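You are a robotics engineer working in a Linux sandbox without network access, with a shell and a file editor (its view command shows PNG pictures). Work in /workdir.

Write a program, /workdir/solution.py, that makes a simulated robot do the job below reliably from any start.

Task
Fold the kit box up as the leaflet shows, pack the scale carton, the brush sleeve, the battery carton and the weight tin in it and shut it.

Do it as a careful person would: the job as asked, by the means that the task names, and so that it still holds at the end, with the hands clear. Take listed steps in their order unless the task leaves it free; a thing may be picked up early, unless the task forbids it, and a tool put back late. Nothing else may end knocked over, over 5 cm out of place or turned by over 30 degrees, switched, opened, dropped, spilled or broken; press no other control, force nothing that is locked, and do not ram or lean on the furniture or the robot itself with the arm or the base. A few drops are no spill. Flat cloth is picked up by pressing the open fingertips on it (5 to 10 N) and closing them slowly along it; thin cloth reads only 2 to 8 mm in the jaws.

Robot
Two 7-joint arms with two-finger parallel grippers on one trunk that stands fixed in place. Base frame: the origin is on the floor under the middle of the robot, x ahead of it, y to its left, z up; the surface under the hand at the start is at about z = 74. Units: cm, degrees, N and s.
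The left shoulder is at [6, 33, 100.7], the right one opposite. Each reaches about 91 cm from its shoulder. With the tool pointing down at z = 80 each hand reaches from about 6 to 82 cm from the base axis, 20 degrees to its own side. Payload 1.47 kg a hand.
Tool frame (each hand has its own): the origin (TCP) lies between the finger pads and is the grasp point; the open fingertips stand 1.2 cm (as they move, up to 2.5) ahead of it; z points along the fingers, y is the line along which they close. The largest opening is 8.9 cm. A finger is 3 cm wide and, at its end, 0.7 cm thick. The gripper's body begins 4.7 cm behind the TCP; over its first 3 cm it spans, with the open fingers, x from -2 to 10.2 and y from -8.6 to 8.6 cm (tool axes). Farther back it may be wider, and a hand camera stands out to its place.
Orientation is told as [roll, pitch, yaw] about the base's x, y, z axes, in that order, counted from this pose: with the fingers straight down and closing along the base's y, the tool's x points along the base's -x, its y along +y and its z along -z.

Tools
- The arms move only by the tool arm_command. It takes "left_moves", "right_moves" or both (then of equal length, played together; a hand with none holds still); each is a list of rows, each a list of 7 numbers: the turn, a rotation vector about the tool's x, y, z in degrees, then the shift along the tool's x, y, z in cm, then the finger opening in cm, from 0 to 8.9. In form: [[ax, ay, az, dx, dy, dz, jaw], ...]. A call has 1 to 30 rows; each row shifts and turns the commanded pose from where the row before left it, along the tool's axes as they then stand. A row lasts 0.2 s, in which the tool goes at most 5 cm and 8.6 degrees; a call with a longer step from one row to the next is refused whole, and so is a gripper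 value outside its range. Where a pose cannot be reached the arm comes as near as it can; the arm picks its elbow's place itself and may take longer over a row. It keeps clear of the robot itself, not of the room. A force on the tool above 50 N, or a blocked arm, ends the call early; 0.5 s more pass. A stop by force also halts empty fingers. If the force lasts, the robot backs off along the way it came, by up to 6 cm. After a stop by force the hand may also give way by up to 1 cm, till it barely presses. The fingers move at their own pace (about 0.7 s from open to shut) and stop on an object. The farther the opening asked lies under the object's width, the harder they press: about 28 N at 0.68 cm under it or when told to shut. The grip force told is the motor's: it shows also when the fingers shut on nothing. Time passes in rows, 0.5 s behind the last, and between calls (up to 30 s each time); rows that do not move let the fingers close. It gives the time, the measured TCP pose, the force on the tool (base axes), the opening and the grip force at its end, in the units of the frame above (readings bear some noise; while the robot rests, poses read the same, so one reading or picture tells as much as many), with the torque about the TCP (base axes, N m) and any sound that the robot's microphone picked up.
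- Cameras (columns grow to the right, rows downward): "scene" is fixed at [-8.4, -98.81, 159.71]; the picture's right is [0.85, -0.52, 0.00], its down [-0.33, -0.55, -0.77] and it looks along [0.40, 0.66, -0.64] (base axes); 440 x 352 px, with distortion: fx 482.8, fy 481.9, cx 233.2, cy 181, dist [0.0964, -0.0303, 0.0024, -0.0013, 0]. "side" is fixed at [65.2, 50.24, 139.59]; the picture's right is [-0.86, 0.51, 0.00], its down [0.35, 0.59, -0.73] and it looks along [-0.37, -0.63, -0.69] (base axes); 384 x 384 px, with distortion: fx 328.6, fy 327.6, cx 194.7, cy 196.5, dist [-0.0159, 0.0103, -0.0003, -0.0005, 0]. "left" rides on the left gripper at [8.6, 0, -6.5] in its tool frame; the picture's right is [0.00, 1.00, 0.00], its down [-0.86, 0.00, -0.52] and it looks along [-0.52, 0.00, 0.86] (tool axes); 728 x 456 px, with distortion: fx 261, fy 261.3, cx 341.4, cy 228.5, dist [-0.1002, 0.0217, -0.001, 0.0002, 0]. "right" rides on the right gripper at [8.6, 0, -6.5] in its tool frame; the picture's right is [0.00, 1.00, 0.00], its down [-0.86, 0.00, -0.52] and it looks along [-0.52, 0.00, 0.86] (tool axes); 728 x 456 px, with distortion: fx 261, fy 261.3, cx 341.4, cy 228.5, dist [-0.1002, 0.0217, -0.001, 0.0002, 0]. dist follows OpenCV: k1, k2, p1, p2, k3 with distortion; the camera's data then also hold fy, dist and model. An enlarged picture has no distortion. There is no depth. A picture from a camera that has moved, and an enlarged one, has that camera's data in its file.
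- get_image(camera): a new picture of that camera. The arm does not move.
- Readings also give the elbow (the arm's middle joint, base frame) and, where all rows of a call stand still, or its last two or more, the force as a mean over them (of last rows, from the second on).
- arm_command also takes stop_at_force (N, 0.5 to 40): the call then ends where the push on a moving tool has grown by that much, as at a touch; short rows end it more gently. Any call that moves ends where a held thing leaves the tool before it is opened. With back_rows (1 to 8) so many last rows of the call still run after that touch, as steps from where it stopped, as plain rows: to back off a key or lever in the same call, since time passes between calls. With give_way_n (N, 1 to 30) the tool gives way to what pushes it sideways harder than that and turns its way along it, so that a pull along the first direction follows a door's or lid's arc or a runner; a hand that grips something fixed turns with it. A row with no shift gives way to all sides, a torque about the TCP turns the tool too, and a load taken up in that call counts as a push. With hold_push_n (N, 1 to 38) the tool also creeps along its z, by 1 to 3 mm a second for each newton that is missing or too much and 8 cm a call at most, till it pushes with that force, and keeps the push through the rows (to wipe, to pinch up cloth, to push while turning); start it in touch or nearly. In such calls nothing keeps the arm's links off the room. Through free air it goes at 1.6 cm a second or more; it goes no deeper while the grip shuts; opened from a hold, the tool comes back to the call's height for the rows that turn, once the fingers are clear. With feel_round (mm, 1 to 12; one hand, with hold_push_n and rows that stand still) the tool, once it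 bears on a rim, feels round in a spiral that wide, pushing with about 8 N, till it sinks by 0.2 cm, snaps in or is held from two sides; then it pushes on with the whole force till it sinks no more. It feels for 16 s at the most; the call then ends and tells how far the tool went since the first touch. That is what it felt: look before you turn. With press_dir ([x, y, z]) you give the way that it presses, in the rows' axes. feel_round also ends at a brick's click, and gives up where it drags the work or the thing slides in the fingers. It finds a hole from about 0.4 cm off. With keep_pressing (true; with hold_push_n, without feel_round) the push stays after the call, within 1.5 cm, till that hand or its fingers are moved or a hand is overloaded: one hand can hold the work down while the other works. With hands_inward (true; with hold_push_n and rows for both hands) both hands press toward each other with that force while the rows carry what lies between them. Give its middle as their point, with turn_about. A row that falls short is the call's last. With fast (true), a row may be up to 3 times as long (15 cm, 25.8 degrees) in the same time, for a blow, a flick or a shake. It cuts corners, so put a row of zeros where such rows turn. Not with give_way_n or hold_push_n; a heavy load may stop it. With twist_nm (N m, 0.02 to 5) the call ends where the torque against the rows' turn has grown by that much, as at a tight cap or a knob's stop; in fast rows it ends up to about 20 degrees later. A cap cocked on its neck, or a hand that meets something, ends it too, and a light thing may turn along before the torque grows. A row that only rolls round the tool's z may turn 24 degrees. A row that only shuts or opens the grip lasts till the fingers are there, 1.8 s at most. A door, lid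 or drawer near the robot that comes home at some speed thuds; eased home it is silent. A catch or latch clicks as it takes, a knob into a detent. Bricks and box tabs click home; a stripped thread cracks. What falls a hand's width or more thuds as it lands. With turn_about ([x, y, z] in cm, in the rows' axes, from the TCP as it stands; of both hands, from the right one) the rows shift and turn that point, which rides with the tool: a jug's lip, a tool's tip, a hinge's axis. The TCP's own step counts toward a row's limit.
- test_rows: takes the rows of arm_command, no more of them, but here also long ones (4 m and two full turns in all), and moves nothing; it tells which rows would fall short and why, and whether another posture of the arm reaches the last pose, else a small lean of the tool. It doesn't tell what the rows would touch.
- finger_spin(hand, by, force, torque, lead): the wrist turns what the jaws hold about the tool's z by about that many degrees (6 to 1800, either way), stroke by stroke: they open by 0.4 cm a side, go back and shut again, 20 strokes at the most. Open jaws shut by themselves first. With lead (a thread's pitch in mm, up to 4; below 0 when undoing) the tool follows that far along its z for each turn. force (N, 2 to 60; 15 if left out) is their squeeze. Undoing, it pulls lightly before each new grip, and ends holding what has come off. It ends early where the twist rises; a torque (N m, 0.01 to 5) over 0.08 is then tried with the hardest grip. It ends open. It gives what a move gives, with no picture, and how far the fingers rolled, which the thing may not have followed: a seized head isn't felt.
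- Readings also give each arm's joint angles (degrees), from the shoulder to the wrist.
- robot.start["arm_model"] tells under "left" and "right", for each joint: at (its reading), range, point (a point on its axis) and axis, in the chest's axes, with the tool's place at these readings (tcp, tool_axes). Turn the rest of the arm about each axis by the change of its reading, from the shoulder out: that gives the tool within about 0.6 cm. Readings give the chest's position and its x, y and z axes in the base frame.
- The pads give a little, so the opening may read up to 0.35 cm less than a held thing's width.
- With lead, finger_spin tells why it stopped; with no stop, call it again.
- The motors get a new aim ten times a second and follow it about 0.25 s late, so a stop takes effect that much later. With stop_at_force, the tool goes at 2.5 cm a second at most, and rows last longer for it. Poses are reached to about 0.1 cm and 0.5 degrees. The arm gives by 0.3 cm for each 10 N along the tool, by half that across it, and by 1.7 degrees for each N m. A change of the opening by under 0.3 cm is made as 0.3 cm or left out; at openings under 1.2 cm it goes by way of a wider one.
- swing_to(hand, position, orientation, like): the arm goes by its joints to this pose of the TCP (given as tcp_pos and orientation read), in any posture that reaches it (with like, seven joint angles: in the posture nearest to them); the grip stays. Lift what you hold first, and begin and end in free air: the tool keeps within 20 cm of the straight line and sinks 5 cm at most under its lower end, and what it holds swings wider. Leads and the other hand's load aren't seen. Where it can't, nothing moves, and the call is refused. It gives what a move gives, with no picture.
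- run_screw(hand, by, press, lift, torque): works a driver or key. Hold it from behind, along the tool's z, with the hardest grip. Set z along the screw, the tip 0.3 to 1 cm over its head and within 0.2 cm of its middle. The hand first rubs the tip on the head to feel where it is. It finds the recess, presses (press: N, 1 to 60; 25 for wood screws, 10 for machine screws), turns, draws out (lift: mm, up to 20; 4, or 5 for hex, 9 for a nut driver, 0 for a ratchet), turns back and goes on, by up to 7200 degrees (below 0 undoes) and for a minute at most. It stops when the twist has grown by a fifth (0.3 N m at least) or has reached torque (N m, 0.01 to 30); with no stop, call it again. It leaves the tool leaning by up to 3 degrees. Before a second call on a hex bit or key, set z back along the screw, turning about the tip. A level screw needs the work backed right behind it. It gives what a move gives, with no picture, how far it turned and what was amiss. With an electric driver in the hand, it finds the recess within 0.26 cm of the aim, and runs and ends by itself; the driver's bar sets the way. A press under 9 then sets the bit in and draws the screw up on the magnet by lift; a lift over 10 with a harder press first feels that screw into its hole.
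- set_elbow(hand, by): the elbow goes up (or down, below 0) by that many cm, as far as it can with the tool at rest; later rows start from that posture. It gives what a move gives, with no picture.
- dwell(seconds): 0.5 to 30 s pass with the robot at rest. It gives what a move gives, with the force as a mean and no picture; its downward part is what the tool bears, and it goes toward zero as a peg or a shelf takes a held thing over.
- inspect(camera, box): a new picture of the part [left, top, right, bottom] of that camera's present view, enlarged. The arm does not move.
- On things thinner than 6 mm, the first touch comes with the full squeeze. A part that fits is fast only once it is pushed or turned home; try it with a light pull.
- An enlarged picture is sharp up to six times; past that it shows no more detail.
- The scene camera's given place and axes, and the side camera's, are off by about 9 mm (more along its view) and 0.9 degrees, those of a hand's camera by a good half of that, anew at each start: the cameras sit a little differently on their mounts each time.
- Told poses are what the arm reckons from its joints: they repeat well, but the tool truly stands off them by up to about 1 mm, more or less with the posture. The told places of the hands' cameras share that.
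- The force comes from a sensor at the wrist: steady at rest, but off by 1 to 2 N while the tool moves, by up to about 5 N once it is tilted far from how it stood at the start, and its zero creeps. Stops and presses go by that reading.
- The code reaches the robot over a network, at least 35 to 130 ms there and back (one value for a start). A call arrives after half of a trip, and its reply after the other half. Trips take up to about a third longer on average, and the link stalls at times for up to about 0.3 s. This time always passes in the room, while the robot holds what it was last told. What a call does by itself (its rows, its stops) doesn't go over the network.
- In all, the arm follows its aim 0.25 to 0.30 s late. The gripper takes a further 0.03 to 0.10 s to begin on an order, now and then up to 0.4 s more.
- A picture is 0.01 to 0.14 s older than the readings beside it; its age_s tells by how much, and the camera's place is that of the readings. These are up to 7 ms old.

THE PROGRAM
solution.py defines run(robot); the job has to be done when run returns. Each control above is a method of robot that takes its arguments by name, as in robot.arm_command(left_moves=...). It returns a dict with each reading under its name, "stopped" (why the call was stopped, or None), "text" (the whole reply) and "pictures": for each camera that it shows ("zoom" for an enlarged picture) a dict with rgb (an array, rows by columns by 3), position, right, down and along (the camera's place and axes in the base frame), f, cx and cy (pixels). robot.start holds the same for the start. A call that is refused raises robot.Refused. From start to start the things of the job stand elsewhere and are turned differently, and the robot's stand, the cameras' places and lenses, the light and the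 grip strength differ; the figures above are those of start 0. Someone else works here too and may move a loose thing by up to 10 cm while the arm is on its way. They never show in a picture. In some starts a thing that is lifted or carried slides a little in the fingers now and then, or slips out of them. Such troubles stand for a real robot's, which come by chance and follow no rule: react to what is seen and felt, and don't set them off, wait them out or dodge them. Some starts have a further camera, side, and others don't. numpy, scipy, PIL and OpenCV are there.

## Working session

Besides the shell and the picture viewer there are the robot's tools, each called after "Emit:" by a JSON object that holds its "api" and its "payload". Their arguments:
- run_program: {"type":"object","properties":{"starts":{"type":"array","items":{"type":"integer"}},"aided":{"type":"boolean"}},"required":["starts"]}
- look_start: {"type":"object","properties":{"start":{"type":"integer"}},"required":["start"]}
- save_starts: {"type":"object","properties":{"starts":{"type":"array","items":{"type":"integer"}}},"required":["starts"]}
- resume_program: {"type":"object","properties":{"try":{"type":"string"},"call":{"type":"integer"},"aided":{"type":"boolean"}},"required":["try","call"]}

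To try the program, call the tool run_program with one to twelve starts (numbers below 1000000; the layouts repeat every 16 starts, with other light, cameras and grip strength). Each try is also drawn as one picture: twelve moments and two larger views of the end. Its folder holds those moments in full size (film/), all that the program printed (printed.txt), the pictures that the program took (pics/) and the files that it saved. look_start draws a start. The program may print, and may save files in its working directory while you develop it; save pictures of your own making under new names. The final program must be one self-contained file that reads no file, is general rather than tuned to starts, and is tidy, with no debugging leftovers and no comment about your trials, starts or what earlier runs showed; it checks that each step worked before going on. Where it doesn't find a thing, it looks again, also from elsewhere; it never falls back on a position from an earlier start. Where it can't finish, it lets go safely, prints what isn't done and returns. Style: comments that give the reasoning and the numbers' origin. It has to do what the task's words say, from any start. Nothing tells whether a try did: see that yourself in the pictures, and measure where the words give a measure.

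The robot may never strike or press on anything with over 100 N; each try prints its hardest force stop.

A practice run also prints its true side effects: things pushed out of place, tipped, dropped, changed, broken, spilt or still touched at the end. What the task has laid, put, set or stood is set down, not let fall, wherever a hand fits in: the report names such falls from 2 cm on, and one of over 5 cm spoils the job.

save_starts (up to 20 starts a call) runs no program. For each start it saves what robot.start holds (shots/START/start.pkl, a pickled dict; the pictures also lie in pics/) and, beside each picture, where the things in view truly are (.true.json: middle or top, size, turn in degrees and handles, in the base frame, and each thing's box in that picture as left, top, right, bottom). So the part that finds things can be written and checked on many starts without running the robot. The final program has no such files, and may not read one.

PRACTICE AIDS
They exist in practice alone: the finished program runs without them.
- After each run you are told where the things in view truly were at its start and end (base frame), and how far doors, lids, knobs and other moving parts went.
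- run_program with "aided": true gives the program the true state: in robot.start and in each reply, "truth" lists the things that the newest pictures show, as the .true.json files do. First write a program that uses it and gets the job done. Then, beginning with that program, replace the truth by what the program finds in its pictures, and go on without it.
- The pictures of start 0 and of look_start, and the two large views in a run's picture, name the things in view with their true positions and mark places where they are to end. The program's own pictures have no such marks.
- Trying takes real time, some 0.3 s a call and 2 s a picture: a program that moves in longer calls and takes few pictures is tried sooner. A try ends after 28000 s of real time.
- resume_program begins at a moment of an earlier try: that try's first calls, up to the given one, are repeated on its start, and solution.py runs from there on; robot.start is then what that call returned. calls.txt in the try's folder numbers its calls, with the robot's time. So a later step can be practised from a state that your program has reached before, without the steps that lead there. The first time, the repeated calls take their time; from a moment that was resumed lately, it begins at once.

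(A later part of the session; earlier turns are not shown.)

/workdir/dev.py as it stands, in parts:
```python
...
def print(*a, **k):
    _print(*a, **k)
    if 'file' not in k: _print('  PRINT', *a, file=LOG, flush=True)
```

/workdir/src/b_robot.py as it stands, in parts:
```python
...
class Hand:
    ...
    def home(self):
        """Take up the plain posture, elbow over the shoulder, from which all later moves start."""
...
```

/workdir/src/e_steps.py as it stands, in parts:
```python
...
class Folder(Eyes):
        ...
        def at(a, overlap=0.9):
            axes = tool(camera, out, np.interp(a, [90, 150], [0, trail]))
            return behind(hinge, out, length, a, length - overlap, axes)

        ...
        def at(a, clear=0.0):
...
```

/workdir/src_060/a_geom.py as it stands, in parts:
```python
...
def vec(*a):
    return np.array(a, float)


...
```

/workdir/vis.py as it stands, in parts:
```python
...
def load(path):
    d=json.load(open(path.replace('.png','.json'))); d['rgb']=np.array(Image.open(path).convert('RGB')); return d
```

```bash
cd /workdir && sed -n 251,490p src/e_steps.py
```

```text
        if box.angles['front wall'] < 20:
            # The first stroke bends the nearest creases, 5.9 from the edge, whatever its arc.
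            self.lift(hand, 'front wall', vec(0, 7.65, CARD / 2), 11.22, U, (0, 12, 18), 5.9)
        position, axes = at(38, 0, 0, 8.0, 6.4)[0], at(45, 0, 0, 8.0)[1]
        hand.travel(*box.put(position - axes[:, 2] * 6 + UP * 2, axes, 8.0))
        hand.move(box.at(position), step=2)
        hand.follow(box.path(at(44 + 8 * t, 0, 0, 7 - 5.5 * t, 6.2 - t) for t in sweep(0, 1, 0.2)))
        if not hand.pinch_card():
            box.angles['front wall'] = 15
            raise Failed('the inner wall is not between the fingers')
        hand.follow(box.path(at(np.interp(t, [0, 0.6], [52, 1]), 5 * t, 130 * t, 0.0)
                             for t in sweep(0.04, 1, 0.04)), stop_at_force=30)
        self.link.dwell(8)
        hand.follow(box.path(at(np.interp(t, [0.3, 1], [1, 55]), 5, np.interp(t, [0, 0.6], [130, 72]), 0.0)
                             for t in sweep(0.07, 1, 0.07)))
        self.link.dwell(3)
        hand.follow(box.path(at(a, 5, 72, 0.0) for a in (50, 45, 40, 35)))
        hand.grip(4.0)
        hand.shift(hand.aim[1][:, 2] * -6)
        box.angles.update({'front wall': 28, 'wall top': 7, 'inner wall': 65})

    def roll_front_wall(self):
        """Stand the front wall up with one finger and draw the inner wall down with the other."""
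        hand, box = self.left, self.box

        def outer_tip(point, lean, jaw):
            # The hand works off the middle and leans outward, to leave room for the other hand.
            axes = tool(U, V, lean)
            outer = np.sign(axes[:, 1] @ V)
            axes = axes @ rot(V, 12 * outer)
            return point + U * 3 - axes @ vec(0, outer * jaw / 2, tip_ahead(jaw)), axes, jaw

        def raising(a):
            height = np.interp(a, [22, 60], [4.2, 3.2])
            point = vec(0, 7.65, CARD / 2) + height * rising(V, a) + CARD / 2 * rising(V, a - 90)
            return outer_tip(point, np.interp(a, [40, 90], [48, 42]), 8.9)

        def closing(a):
            top = np.interp(a, [120, 180], [20, 55])
            inner = front_point(89, top, a - top, np.interp(a, [90, 180], [3.9, 3.2])) + CARD / 2 * rising(V, a)
            lean = np.interp(a, [50, 90, 130, 170], [48, 34, 16, 0])
            jaw = (7.8 - inner[1]) / cos(lean)
            return outer_tip(inner + jaw * rising(V, -lean), lean, jaw)

        self.look(hand, (0, 12, 18), U)
        position, axes, _ = raising(22)
        entry = position + V * 2.3 * (box.angles['front wall'] < 35)    # round the fold, if it is low
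        hand.travel(*box.put(entry - axes[:, 2] * 6 + UP * 6, axes, 8.9))
        hand.follow(box.path((p, axes) for p in (entry - axes[:, 2] * 4, entry, position)), step=1.5)
        hand.follow(box.path(map(raising, sweep(30, 86, 4))))
        hand.follow(box.path(map(closing, sweep(45, 120, 5))), step=1, stop_at_force=35)
        for _ in range(3):
            for angles in (sweep(125, 165, 5), (170, 175, 180, 180, 180)):
                hand.follow(box.path(map(closing, angles)), step=1, stop_at_force=35)
            # The fold has to push the ears down, and they give way only slowly.
            for _ in range(4):
                if hand.width < 1.4:
                    return
                self.link.dwell(5)
            hand.follow(box.path(map(closing, sweep(150, 110, 10))), may_stop=True)
        hand.grip(6.0)
        box.angles.update({'front wall': 43, 'wall top': 12, 'inner wall': 75})
        raise Failed('the inner wall does not come down')

    def press_tabs_home(self):
        """Press the wall top down while the left hand keeps the double wall pinched."""
        hand, box = self.right, self.box
        position, axes, _ = touching(vec(-5.5, 7.2, 5.95), UP, tool(-V, -U, 35))
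        hand.travel(*box.put(vec(-9, -6, 18), axes, 0.0))
        hand.follow(box.path((position + by, axes) for by in (vec(-1, -4, 4), UP * 2, UP * 0.3)), step=2)
        self.link.heard = ''
        for force in (10, 20, 25, 30, 35, 38, 38, 38):
            hand.press(force, 5)
            if self.link.heard.count('click') >= 2:
                break
        hand.come_off(UP * 2)
        hand.shift(box.axes @ vec(-4, 0, 4))
        hand.travel(*box.put(vec(-8, -30, 22), tool(-V)))
        if 'click' not in self.link.heard:
            raise Failed('the tabs do not click into their slots')
        box.angles.update({name: 90 for name in CREASES if 'side' in name or 'front' in name})
        box.angles.update({'wall top': 83, 'inner wall': 97})

    def draw_tray(self):
        """Draw the tray by its front wall to the board, where the left hand reaches all of it."""
        hand, box = self.left, self.box
        hand.grip(0.5)
        way = self.board_edge(box.pose[0]) - 7.8 - 4 - box.pose[1]
        hand.shift(V * way, step=0.8)
        box.pose[1] += way
        hand.grip(4.0)
        hand.shift(UP * 9)

    def flatten_wall_top(self):
        """The tabs catch while the wall top still slopes. The fingers' flat end, laid across it,
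        bears on its inner edge, where a push has the most leverage."""
        self.hold(self.left, vec(0, 6.0, 5.7), tool(V, V, -5), 38)
        self.link.dwell(4)
        self.let_go(self.left)
        self.box.angles.update({'wall top': 90, 'inner wall': 90})

    # ---- back wall and lid

    def steady(self):
        """Pin the tray by its front wall, out of the lid's way. The fingers' flat end lies on the
        wall's outer edge, and its lower corner hangs outside, so the wall cannot slip from under it."""
        self.attempt(self.left, self.hold, self.left, vec(3, 9.0, 5.3), tool(V, V, 20), 20)

    def push_lid(self, start, end):
        hand, box = self.right, self.box
        position, axes, _ = behind_lid(start)
        position = position - V * 1.5
        hand.travel(*box.put(position + UP * 9, axes, 0.0))
        hand.move(box.at(position), step=2)
        hand.follow(box.path(map(behind_lid, sweep(start, end, 3))), step=1.5)

    def raise_back_wall(self):
        """Lift the lid by its flap until a finger fits under it, then push the wall upright."""
        hand, box = self.right, self.box

        def at(lid, flap, jaw, along=4.5):
            return lid_point(lid, 0, 14.27, -2) + along * rising(-V, flap), tool(U, V, flap - 90), jaw

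        self.look(hand, (0, -22, 22), U)
        position, axes, _ = at(0, 75, 6.0, 5.4)
        hand.travel(*box.put(position - axes[:, 2] * 6, axes, 6.0))
        hand.move(box.at(position), step=2)
        hand.follow(box.path([at(0, 75, 3.0, 4.9), at(0, 75, 1.5)]))
        if not hand.pinch_card():
            raise Failed('the flap is not between the fingers')
        hand.follow(box.path(at(a, 75 + 0.9 * a, 0.0) for a in sweep(3, 54, 3)))
        self.link.dwell(3)
        hand.follow(box.path(at(a, 72 + a, 0.0) for a in sweep(50, 26, 4)))
        hand.grip(4.0)
        hand.shift(hand.aim[1][:, 2] * -5)
        self.push_lid(12, 110)
        self.link.dwell(10)
        hand.follow(box.path(map(behind_lid, sweep(100, 40, 10))))
        hand.shift(UP * 6)
        box.angles.update({'back wall': 32, 'lid': 2})
        self.look(hand, (3, -18, 28), U, {'back wall': (0, 70)})
        if box.angles['back wall'] < 18:
            raise Failed('the back wall does not stay up')

    def swing_lid(self, wide_open):
        """The right hand swings the lid over. The left one holds the tray till the lid bears down
        on it, and then tucks the flap in behind the front wall."""
        left, right, box = self.left, self.right, self.box

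        def swing(start, end):
            if right.follow(box.path(map(behind_lid, sweep(start + 2, end, 2))), stop_at_force=15):
                raise Failed('the lid is blocked')

        def tucking(v, z=6.15):
            axes = tool(V, V, 10)
            return box.put(vec(3, v, z) - axes @ vec(-1.6, 0, tip_ahead(0)), axes, 0.0)

        if wide_open:
            self.steady()
            self.look(right, (0, -18, 28), U)
            self.push_lid(12, 100)
            swing(100, 124)
            left.press(1, 3)
            left.come_off(UP * 0.8)
            left.move(*tucking(11), step=1)
        else:
            left.travel(*tucking(13, 14))
            left.move(*tucking(11), step=2)
            self.push_lid(100, 124)
        swing(124, 156)
        left.move(*tucking(5.8), step=0.4)
        swing(156, 168)
        left.move(*tucking(10), step=1)
        left.move(*tucking(16, 14))
        swing(168, 180)
        self.link.dwell(10)
        right.shift(UP * 2, step=0.1)
        box.angles.update({'back wall': 88, 'lid': 92, 'flap': 88})

    def shut(self):
        left, right, box = self.left, self.right, self.box
        gap = 90
        for _ in range(4):
            try:
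                self.swing_lid(gap == 90)
            except Failed as error:
                print('Trying again:', error)
                left.withdraw()
                box.angles.update({'back wall': 50, 'lid': 34})     # as far as they spring back
            right.withdraw()
            right.travel(*box.put(vec(-4, -32, 26), tool(U)))
            left.grip(8.9)
            gap = lid_gap(box, self.look(left, (0, 11, 16), V))
            if gap <= 3:
                return
        raise Failed('the lid does not stay shut')

    # ---- the leaflet's steps in their order

    def fold_tray(self):
        left, right, box = self.left, self.right, self.box
        for where, side in SIDES.items():
            self.attempt(right, self.fold_flat_panel, where + ' side', -3 * V, -V, 150, 84, (side * 3, -8, 18))
        for where in ('far', 'near'):
            self.attempt(right, self.fold_ear, right, where, 'back', 148)
        self.let_go(left)
        left.travel(*box.put(vec(0, 26, 20), tool(V)))
        self.attempt(right, self.hold, right, vec(0, -5, CARD), tool(U, -V, 42))
        for where in ('far', 'near'):
            self.attempt(left, self.fold_ear, left, where, 'front', 140)
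        self.attempt(left, self.crease_inner_wall)
        self.attempt(left, self.roll_front_wall)
        self.let_go(right)
        self.attempt(right, self.press_tabs_home)
        self.draw_tray()
        self.attempt(left, self.flatten_wall_top)

    def fold_lid(self):
        """The wings and the flap are creased while the lid still lies on the table: there it can be
        held, and the raised flap is then the handle by which to lift it."""
        left, right, box = self.left, self.right, self.box
        self.attempt(left, self.hold, left, vec(0, -17, CARD), tool(U, V, 35))
        for where, side in SIDES.items():
            self.attempt(right, self.fold_flat_panel, where + ' wing', -2.5 * V, -V, 155, 89, (side * 3, -25, 18))
        # The flap is left short of square, so that it will rub on the front wall and keep the lid shut.
        self.attempt(right, self.fold_flat_panel, 'flap', -2 * U, U, 122, 71, (-3, -28, 18), 30)
        right.travel(*box.put(vec(-6, -34, 22), tool(U)))
        self.let_go(left)
        self.steady()
        self.attempt(right, self.raise_back_wall)
        right.travel(*box.put(vec(-4, -32, 26), tool(U)))
        self.let_go(left)
```

```bash
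cd /workdir && ls pics v runs | head -120; cat rep.py; cat start0/pics/000_scene.json | head -30
```

```text
pics:

runs:
002_start0
003_start0
004_start0
005_start0
006_start0
007_start0
008_start7
009_start7
010_start7
011_start7
012_start7
013_start7
014_start7
015_start7
016_start7
017_start7
018_start7
019_start7
020_start7
021_start7
022_start7
023_start7
024_start7
025_start7
026_start7
027_start7
028_start7
029_start7
030_start7
031_start7
032_start7
033_start7
034_start7
035_start7
036_start7
037_start7
038_start7
039_start7
040_start7
041_start7
042_start7
043_start7
044_start7
045_start7
046_start7
047_start7
048_start7
049_start7
050_start7
051_start7
052_start7
053_start7
054_start7
055_start7
056_start7
057_start7
058_start16
058_start19
058_start22
058_start23
058_start24
058_start25
058_start27
058_start30
059_start19
059_start22
060_start19
060_start23
061_start17
062_start18
062_start20
062_start21
064_start21
064_start26
064_start7
065_start21
066_start26
067_start26

v:
leaf_a.png
leaf_b.png
leaf_c.png
m.png
mean.npy
ortho.png
rights.png
scenes.png
import sys,re,glob
# rep.py RUN...: short report of notable events
for a in sys.argv[1:]:
  for d in sorted(glob.glob(f'runs/{a}*')):
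    L=open(d+'/log.txt').read().splitlines(); print('==',d); sees=[]; th=[]; an=[]; n=0; fmax=(0,)
    for l in L:
        m=re.match(r'(\d+) t\d+ (\w*)',l)
        if m:
            n=int(m.group(1)); fn=m.group(2)
            for F in re.findall(r'F\((\S+) (\S+) (\S+)\)',l):
                f=sum(float(x)**2 for x in F)**.5
                if f>fmax[0]: fmax=(round(f),n,fn)
            if 'STOP' in l and not ('touch' in l and fn=='set_down') or 'SHORT' in l: print(' ',re.sub(r':\d+','',l).replace('  ',' ')[:190])
        elif 'PRINT' in l or 'gap' in l or 'survey' in l: print(' ',n,l.strip()[:150])
        elif l.startswith('  see'):
            w=l.split(); sees.append(float(w[2]))
            if 'LOST' in l or 'JUMP' in l and n>50 or w[3]=='err' and max(abs(float(x))*k for x,k in zip(w[4].split(','),(1,1,.3)))>0.45: print(' ',l.strip())
        elif l.startswith('  angle'):
            w=l.split(); an.append(''.join(x[0] for x in w[1:-4])+w[-4]+('' if w[-1]=='None' else '/%.0f'%float(w[-1])))
        elif l.startswith('  thing') and 'board' not in l: w=l.split(); th.append(w[1][:2]+w[3])
    print('  see min',sorted(sees)[:4],'Fmax',fmax); print('  ',' '.join(an)); print('  ',' '.join(th))
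{"position": [-8.4, -98.81, 159.71], "right": [0.8547, -0.5191, 0.0], "down": [-0.3332, -0.5486, -0.7669], "along": [0.3981, 0.6554, -0.6418], "f": 482.8, "cx": 233.2, "cy": 181.0, "fy": 481.9, "dist": [0.0964, -0.0303, 0.0024, -0.0013, 0], "model": "radial", "age_s": 0.054}
```

View /workdir/v/leaf_a.png

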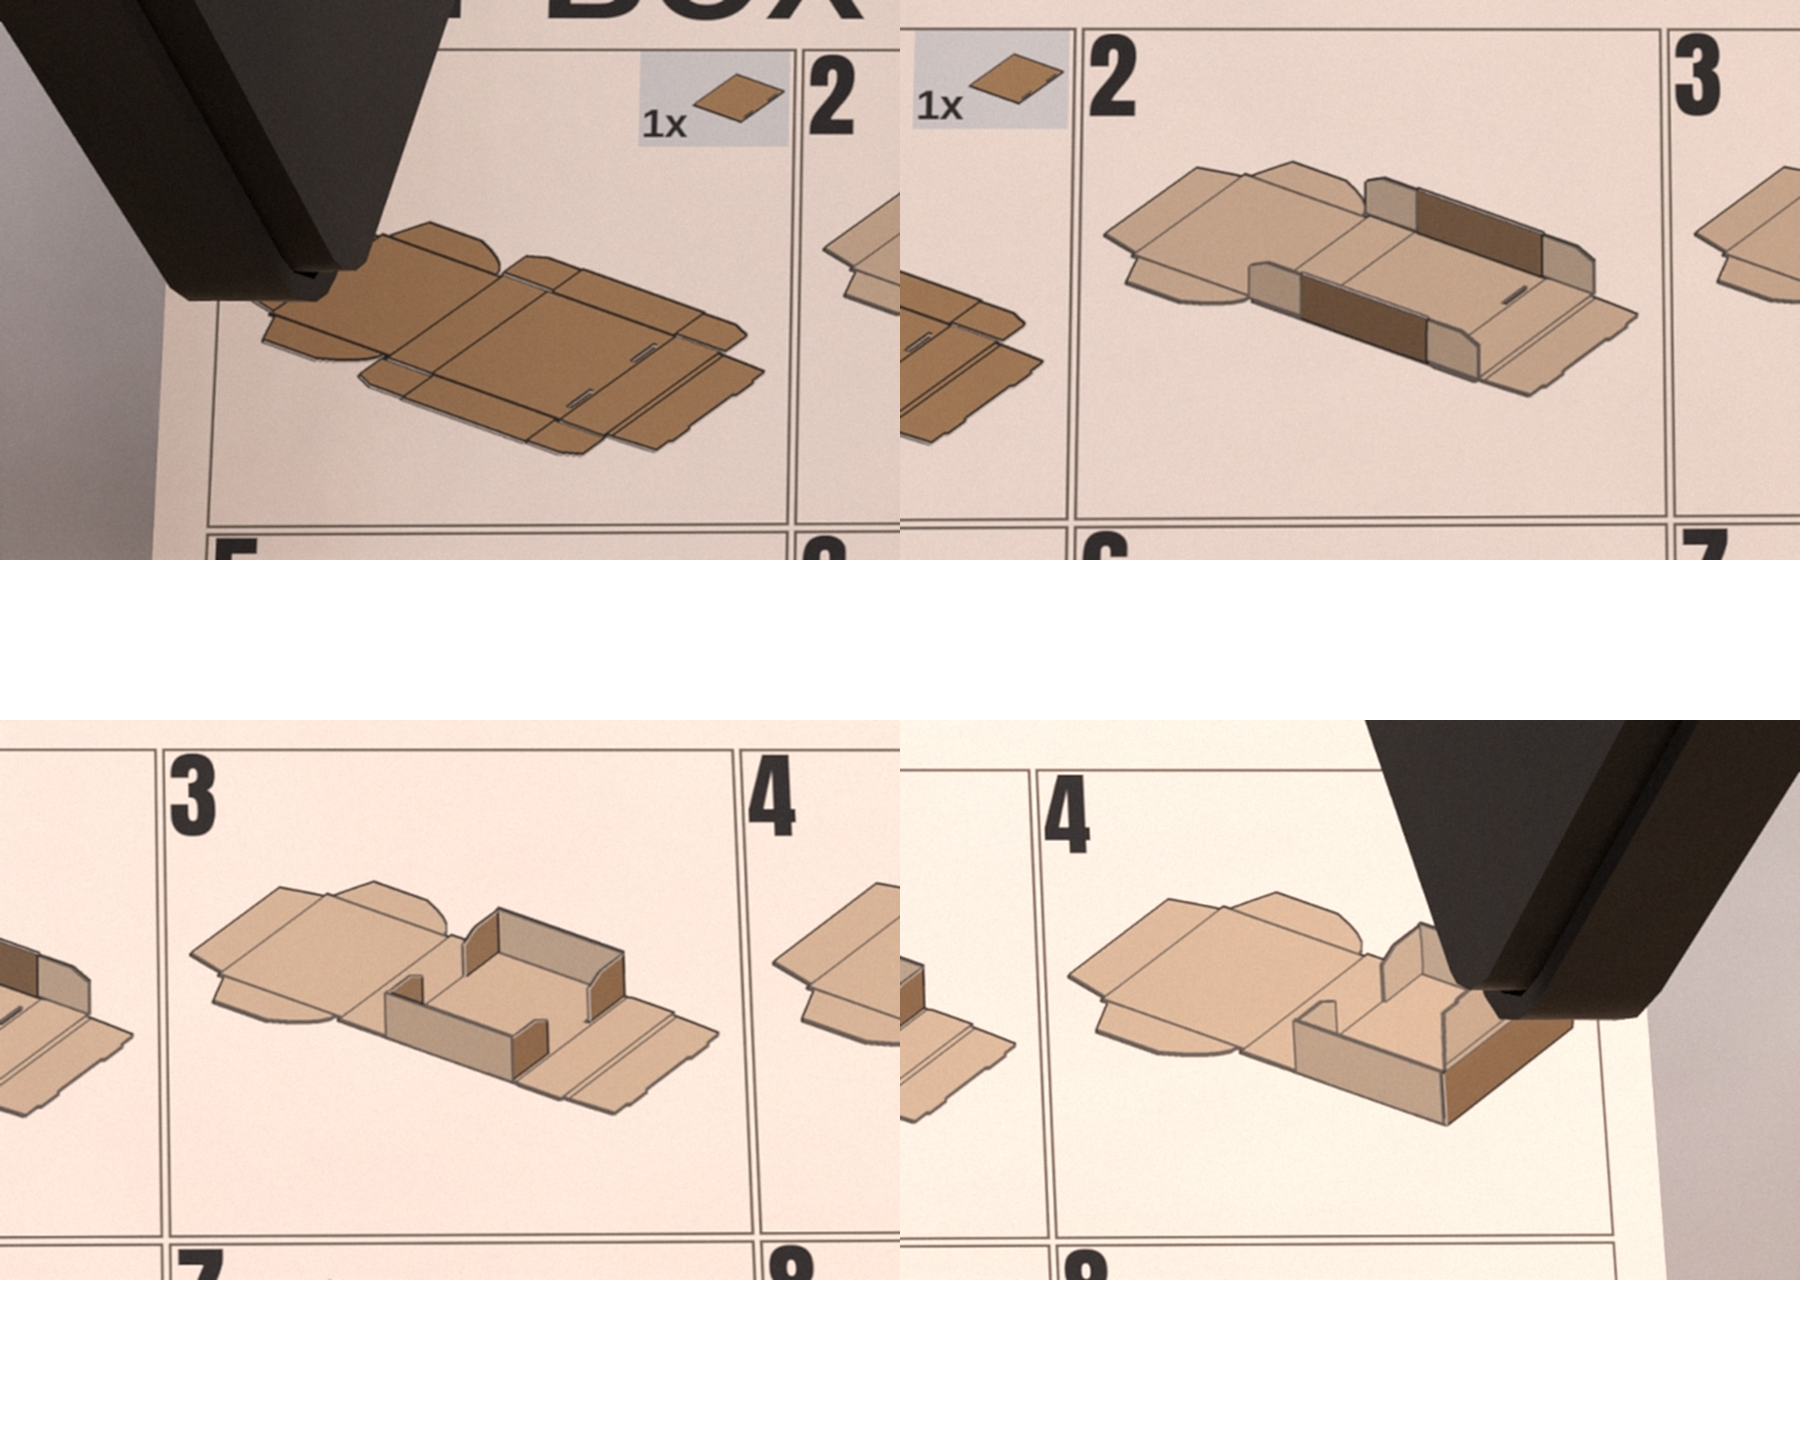

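View /workdir/v/leaf_b.png

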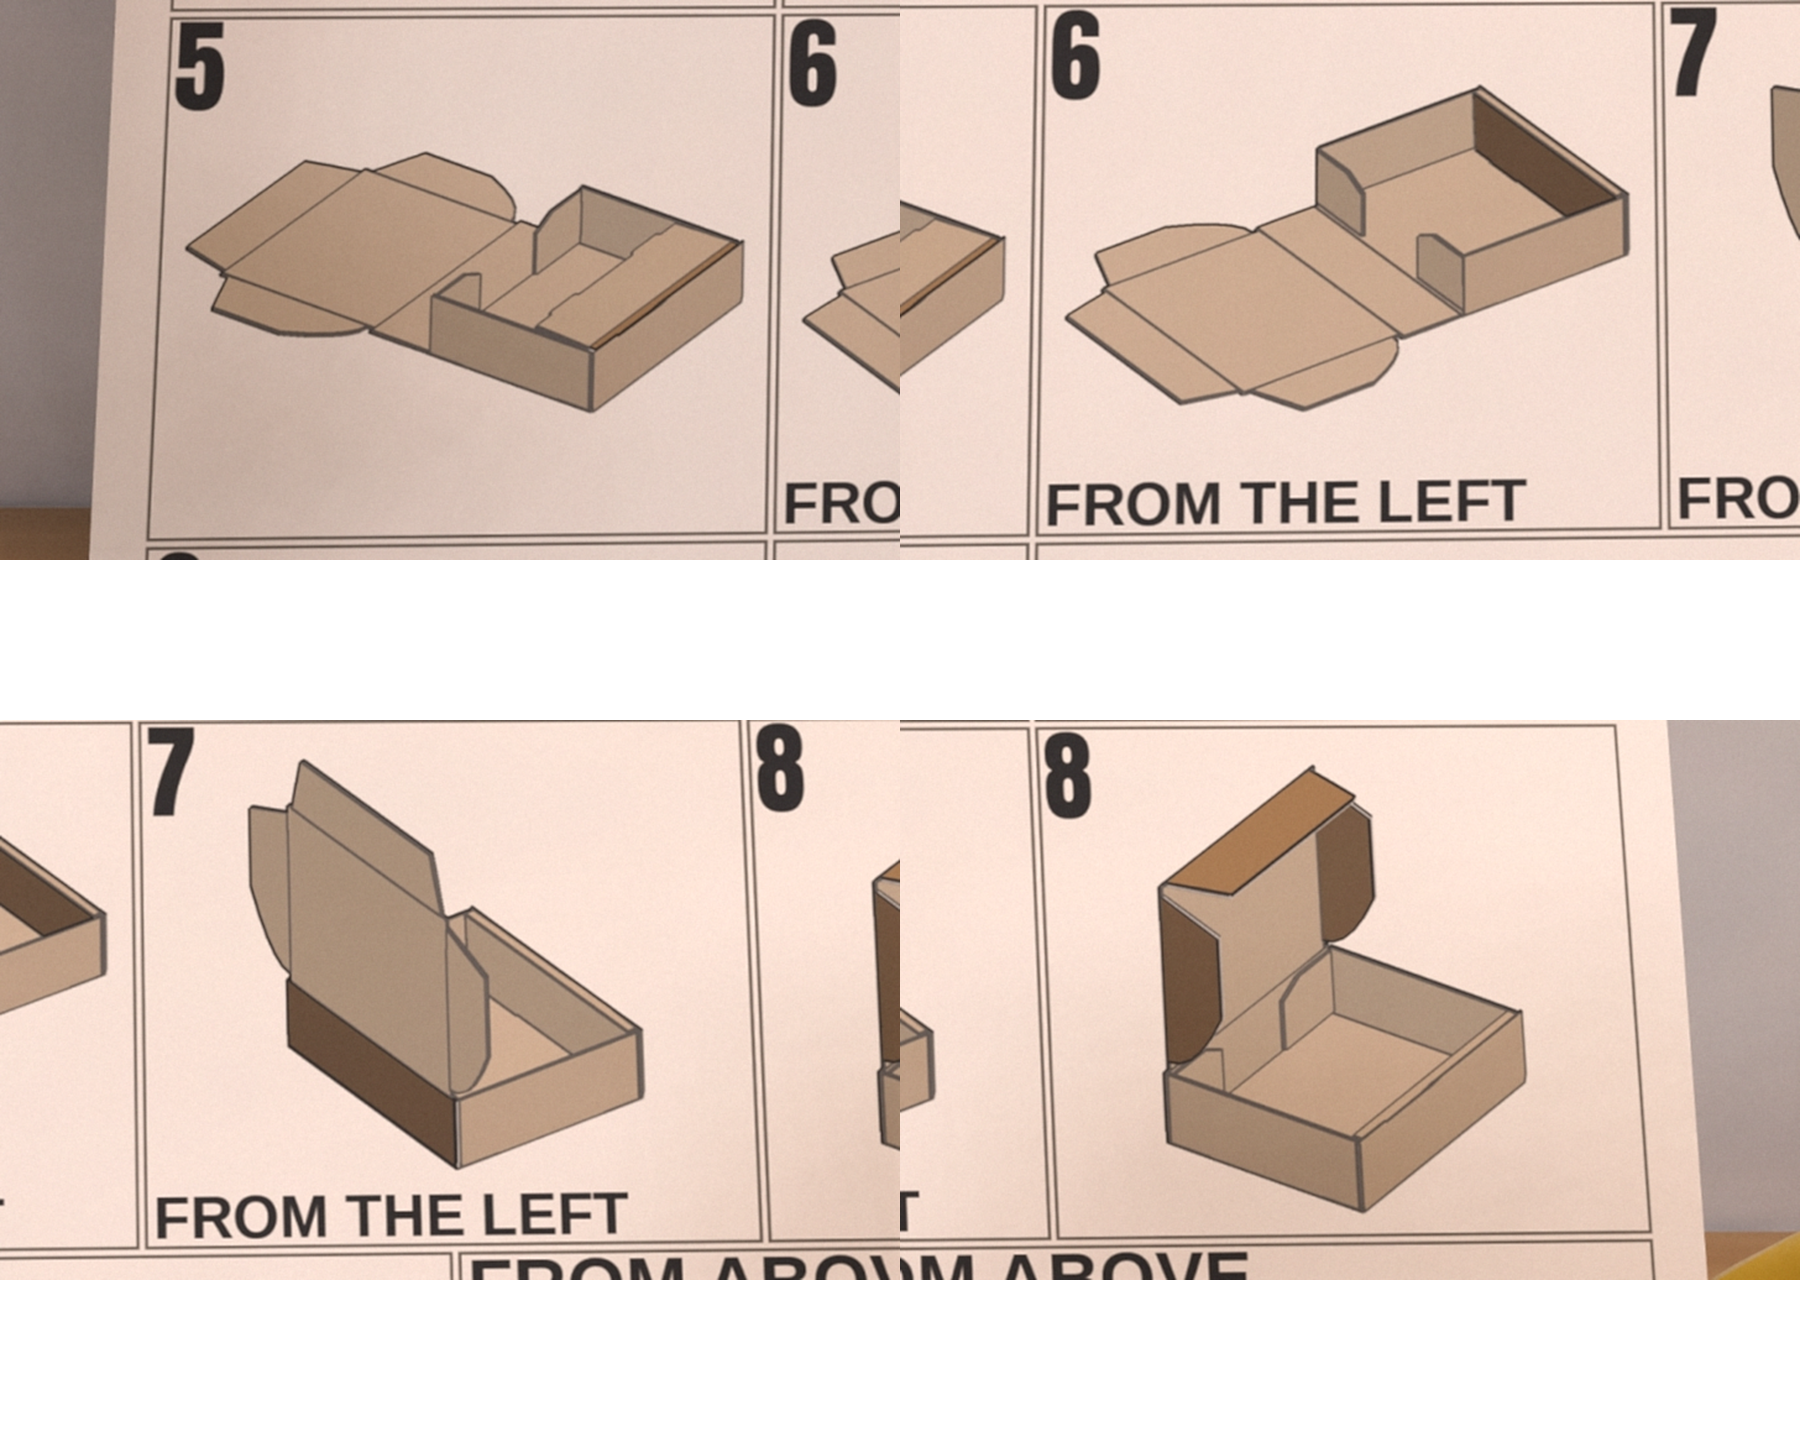

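```bash
cd /workdir && python3 - <<'E'
import glob,json,pickle,numpy as np
zs=set();ch=[];names=set();sizes={}
for d in sorted(glob.glob('shots/*')):
    s=pickle.load(open(d+'/start.pkl','rb'))
    ch.append([*s['chest position'],*np.ravel(s['chest axes'])[[1,2,5]]])
    for f in glob.glob(d+'/pics/*.true.json'):
        t=json.load(open(f)); t=t if isinstance(t,list) else t.get('things',t)
        for x in t:
            names.add(x['name'])
            if 'centre' in x and not x['name'].startswith('kit box '): sizes.setdefault(x['name'],set()).add((x['centre'][2],*x.get('size',[])))
print(np.min(ch,0),np.max(ch,0))
for k,v in sizes.items(): print(k,sorted(v)[:6],len(v))
E
```

```text
[-3.0000e-02 -2.0000e-02  1.0068e+02  0.0000e+00  0.0000e+00  0.0000e+00] [2.0000e-02 1.0000e-02 1.0072e+02 4.0000e-04 0.0000e+00 0.0000e+00]
kit box [(74.1, 19.3, 15.3, 0.3), (74.2, 19.3, 15.3, 0.3)] 2
scale carton [(75.9, 10.0, 5.6, 2.1)] 1
brush sleeve [(75.7, 9.6, 2.2, 1.7)] 1
battery carton [(75.7, 4.8, 2.4, 1.7)] 1
weight tin [(75.8, 4.2, 4.2, 1.9)] 1
goods board [(74.4, 17.0, 29.0, 0.9)] 1
leaflet [(87.3, 42.0, 19.3, 26.5)] 1
duster [(76.1,)] 1
```

```bash
cd /workdir && rm -rf src_067 && cp -r src src_067 && cat ed.py && cat > mock.py <<'E'
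# mock.py DIR_A DIR_B : run both sources on an ideal robot with stubbed vision and compare the calls
import sys,glob,numpy as np,pickle
from scipy.spatial.transform import Rotation as R
def trace(d):
    ns={}; exec(''.join(open(f).read() for f in sorted(glob.glob(d+'/*.py'))),ns); T0=ns['tool'](-ns['U']); log=[]
    class Rob:
        class Refused(Exception): pass
        def __init__(s):
            s.p={'left':np.array([40.,20,106]),'right':np.array([44.,-14,105])}; s.r={h:T0.copy() for h in s.p}; s.w={h:8.9 for h in s.p}; s.f={h:[0,0,0] for h in s.p}; s.start=s.read()
        def read(s):
            o={'stopped':None,'heard':'click, click'}
            for h in s.p: o.update({h+'_tcp_pos':list(s.p[h]),h+'_orientation':list(R.from_matrix(s.r[h]@T0.T).as_euler('xyz',degrees=True)),h+'_grip_width':s.w[h],h+'_force':s.f[h]})
            return o
        def arm_command(s,**k):
            log.append((sys._getframe(1).f_back.f_back.f_back.f_code.co_name,k))
            for h in s.p:
                for row in k.get(h+'_moves',[]):
                    s.p[h]=s.p[h]+s.r[h]@row[3:6]; s.r[h]=s.r[h]@R.from_rotvec(row[:3],degrees=True).as_matrix(); s.w[h]=row[6]+0.3
                    s.f[h]=[0,0,k.get('hold_push_n',0)]
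            return s.read()
        def swing_to(s,hand,position,orientation,like):
            log.append(('swing',dict(p=position))); s.p[hand]=np.array(position,float); s.r[hand]=R.from_euler('xyz',orientation,degrees=True).as_matrix()@T0; return s.read()
        def dwell(s,seconds): log.append(('dwell',dict(s=seconds))); return s.read()
    E=ns['Eyes']; vec=ns['vec']; seen={}
    def survey(s):
        s.right.home(); s.left.home(); s.box=ns['Box']((42,-15,10)); s.board=[vec(44,20,74),5]; s.leaflet=[68,0.05]
    def find_good(s,name):
        seen[name]=seen.get(name,0)+1
        return (None,vec(44,18,74.9),100) if seen[name]==1 else (None,s.box.at(ns['PLACES'][name][0]),ns['heading'](ns['PLACES'][name][1]))
    E.survey=survey; E.view=lambda s,h:None; E.track=lambda s,v:True; E.find_good=find_good
    ns['fit_angle']=lambda *a:1; ns['lid_gap']=lambda *a:0; ns['find_thing']=lambda v,n,p,*a:(0,p,0)
    ns['run'](Rob()); return log
a,b=trace(sys.argv[1]),trace(sys.argv[2]); print(len(a),len(b)); bad=0
for i,((n,x),(m,y)) in enumerate(zip(a,b)):
    same=x.keys()==y.keys() and all(np.shape(x[k])==np.shape(y[k]) and np.allclose(x[k],y[k],atol=2e-3) for k in x)
    if not same:
        bad+=1
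        if bad<8: print('differs',i,n,m,{k:(np.shape(x[k]),np.shape(y.get(k)),np.abs(np.sum(x[k],0)-np.sum(y.get(k,0),0)).round(3).tolist() if np.ndim(x[k])==2 else (x[k],y.get(k))) for k in x})
print('calls that differ:',bad)
E
python3 mock.py src src_067
```

```text
class Ed:
    def __init__(s,f): s.f='/workdir/src/'+f; s.t=open(s.f).read()
    def sub(s,a,b):
        assert s.t.count(a)==1,(a,s.t.count(a)); s.t=s.t.replace(a,b); open(s.f,'w').write(s.t)
    def rep(s,a,b,new):
        i=s.t.index(a); j=s.t.index(b,i) if b else len(s.t); s.t=s.t[:i]+new+s.t[j:]; open(s.f,'w').write(s.t)
The box is folded, packed and shut.
The box is folded, packed and shut.
476 476
calls that differ: 0
```

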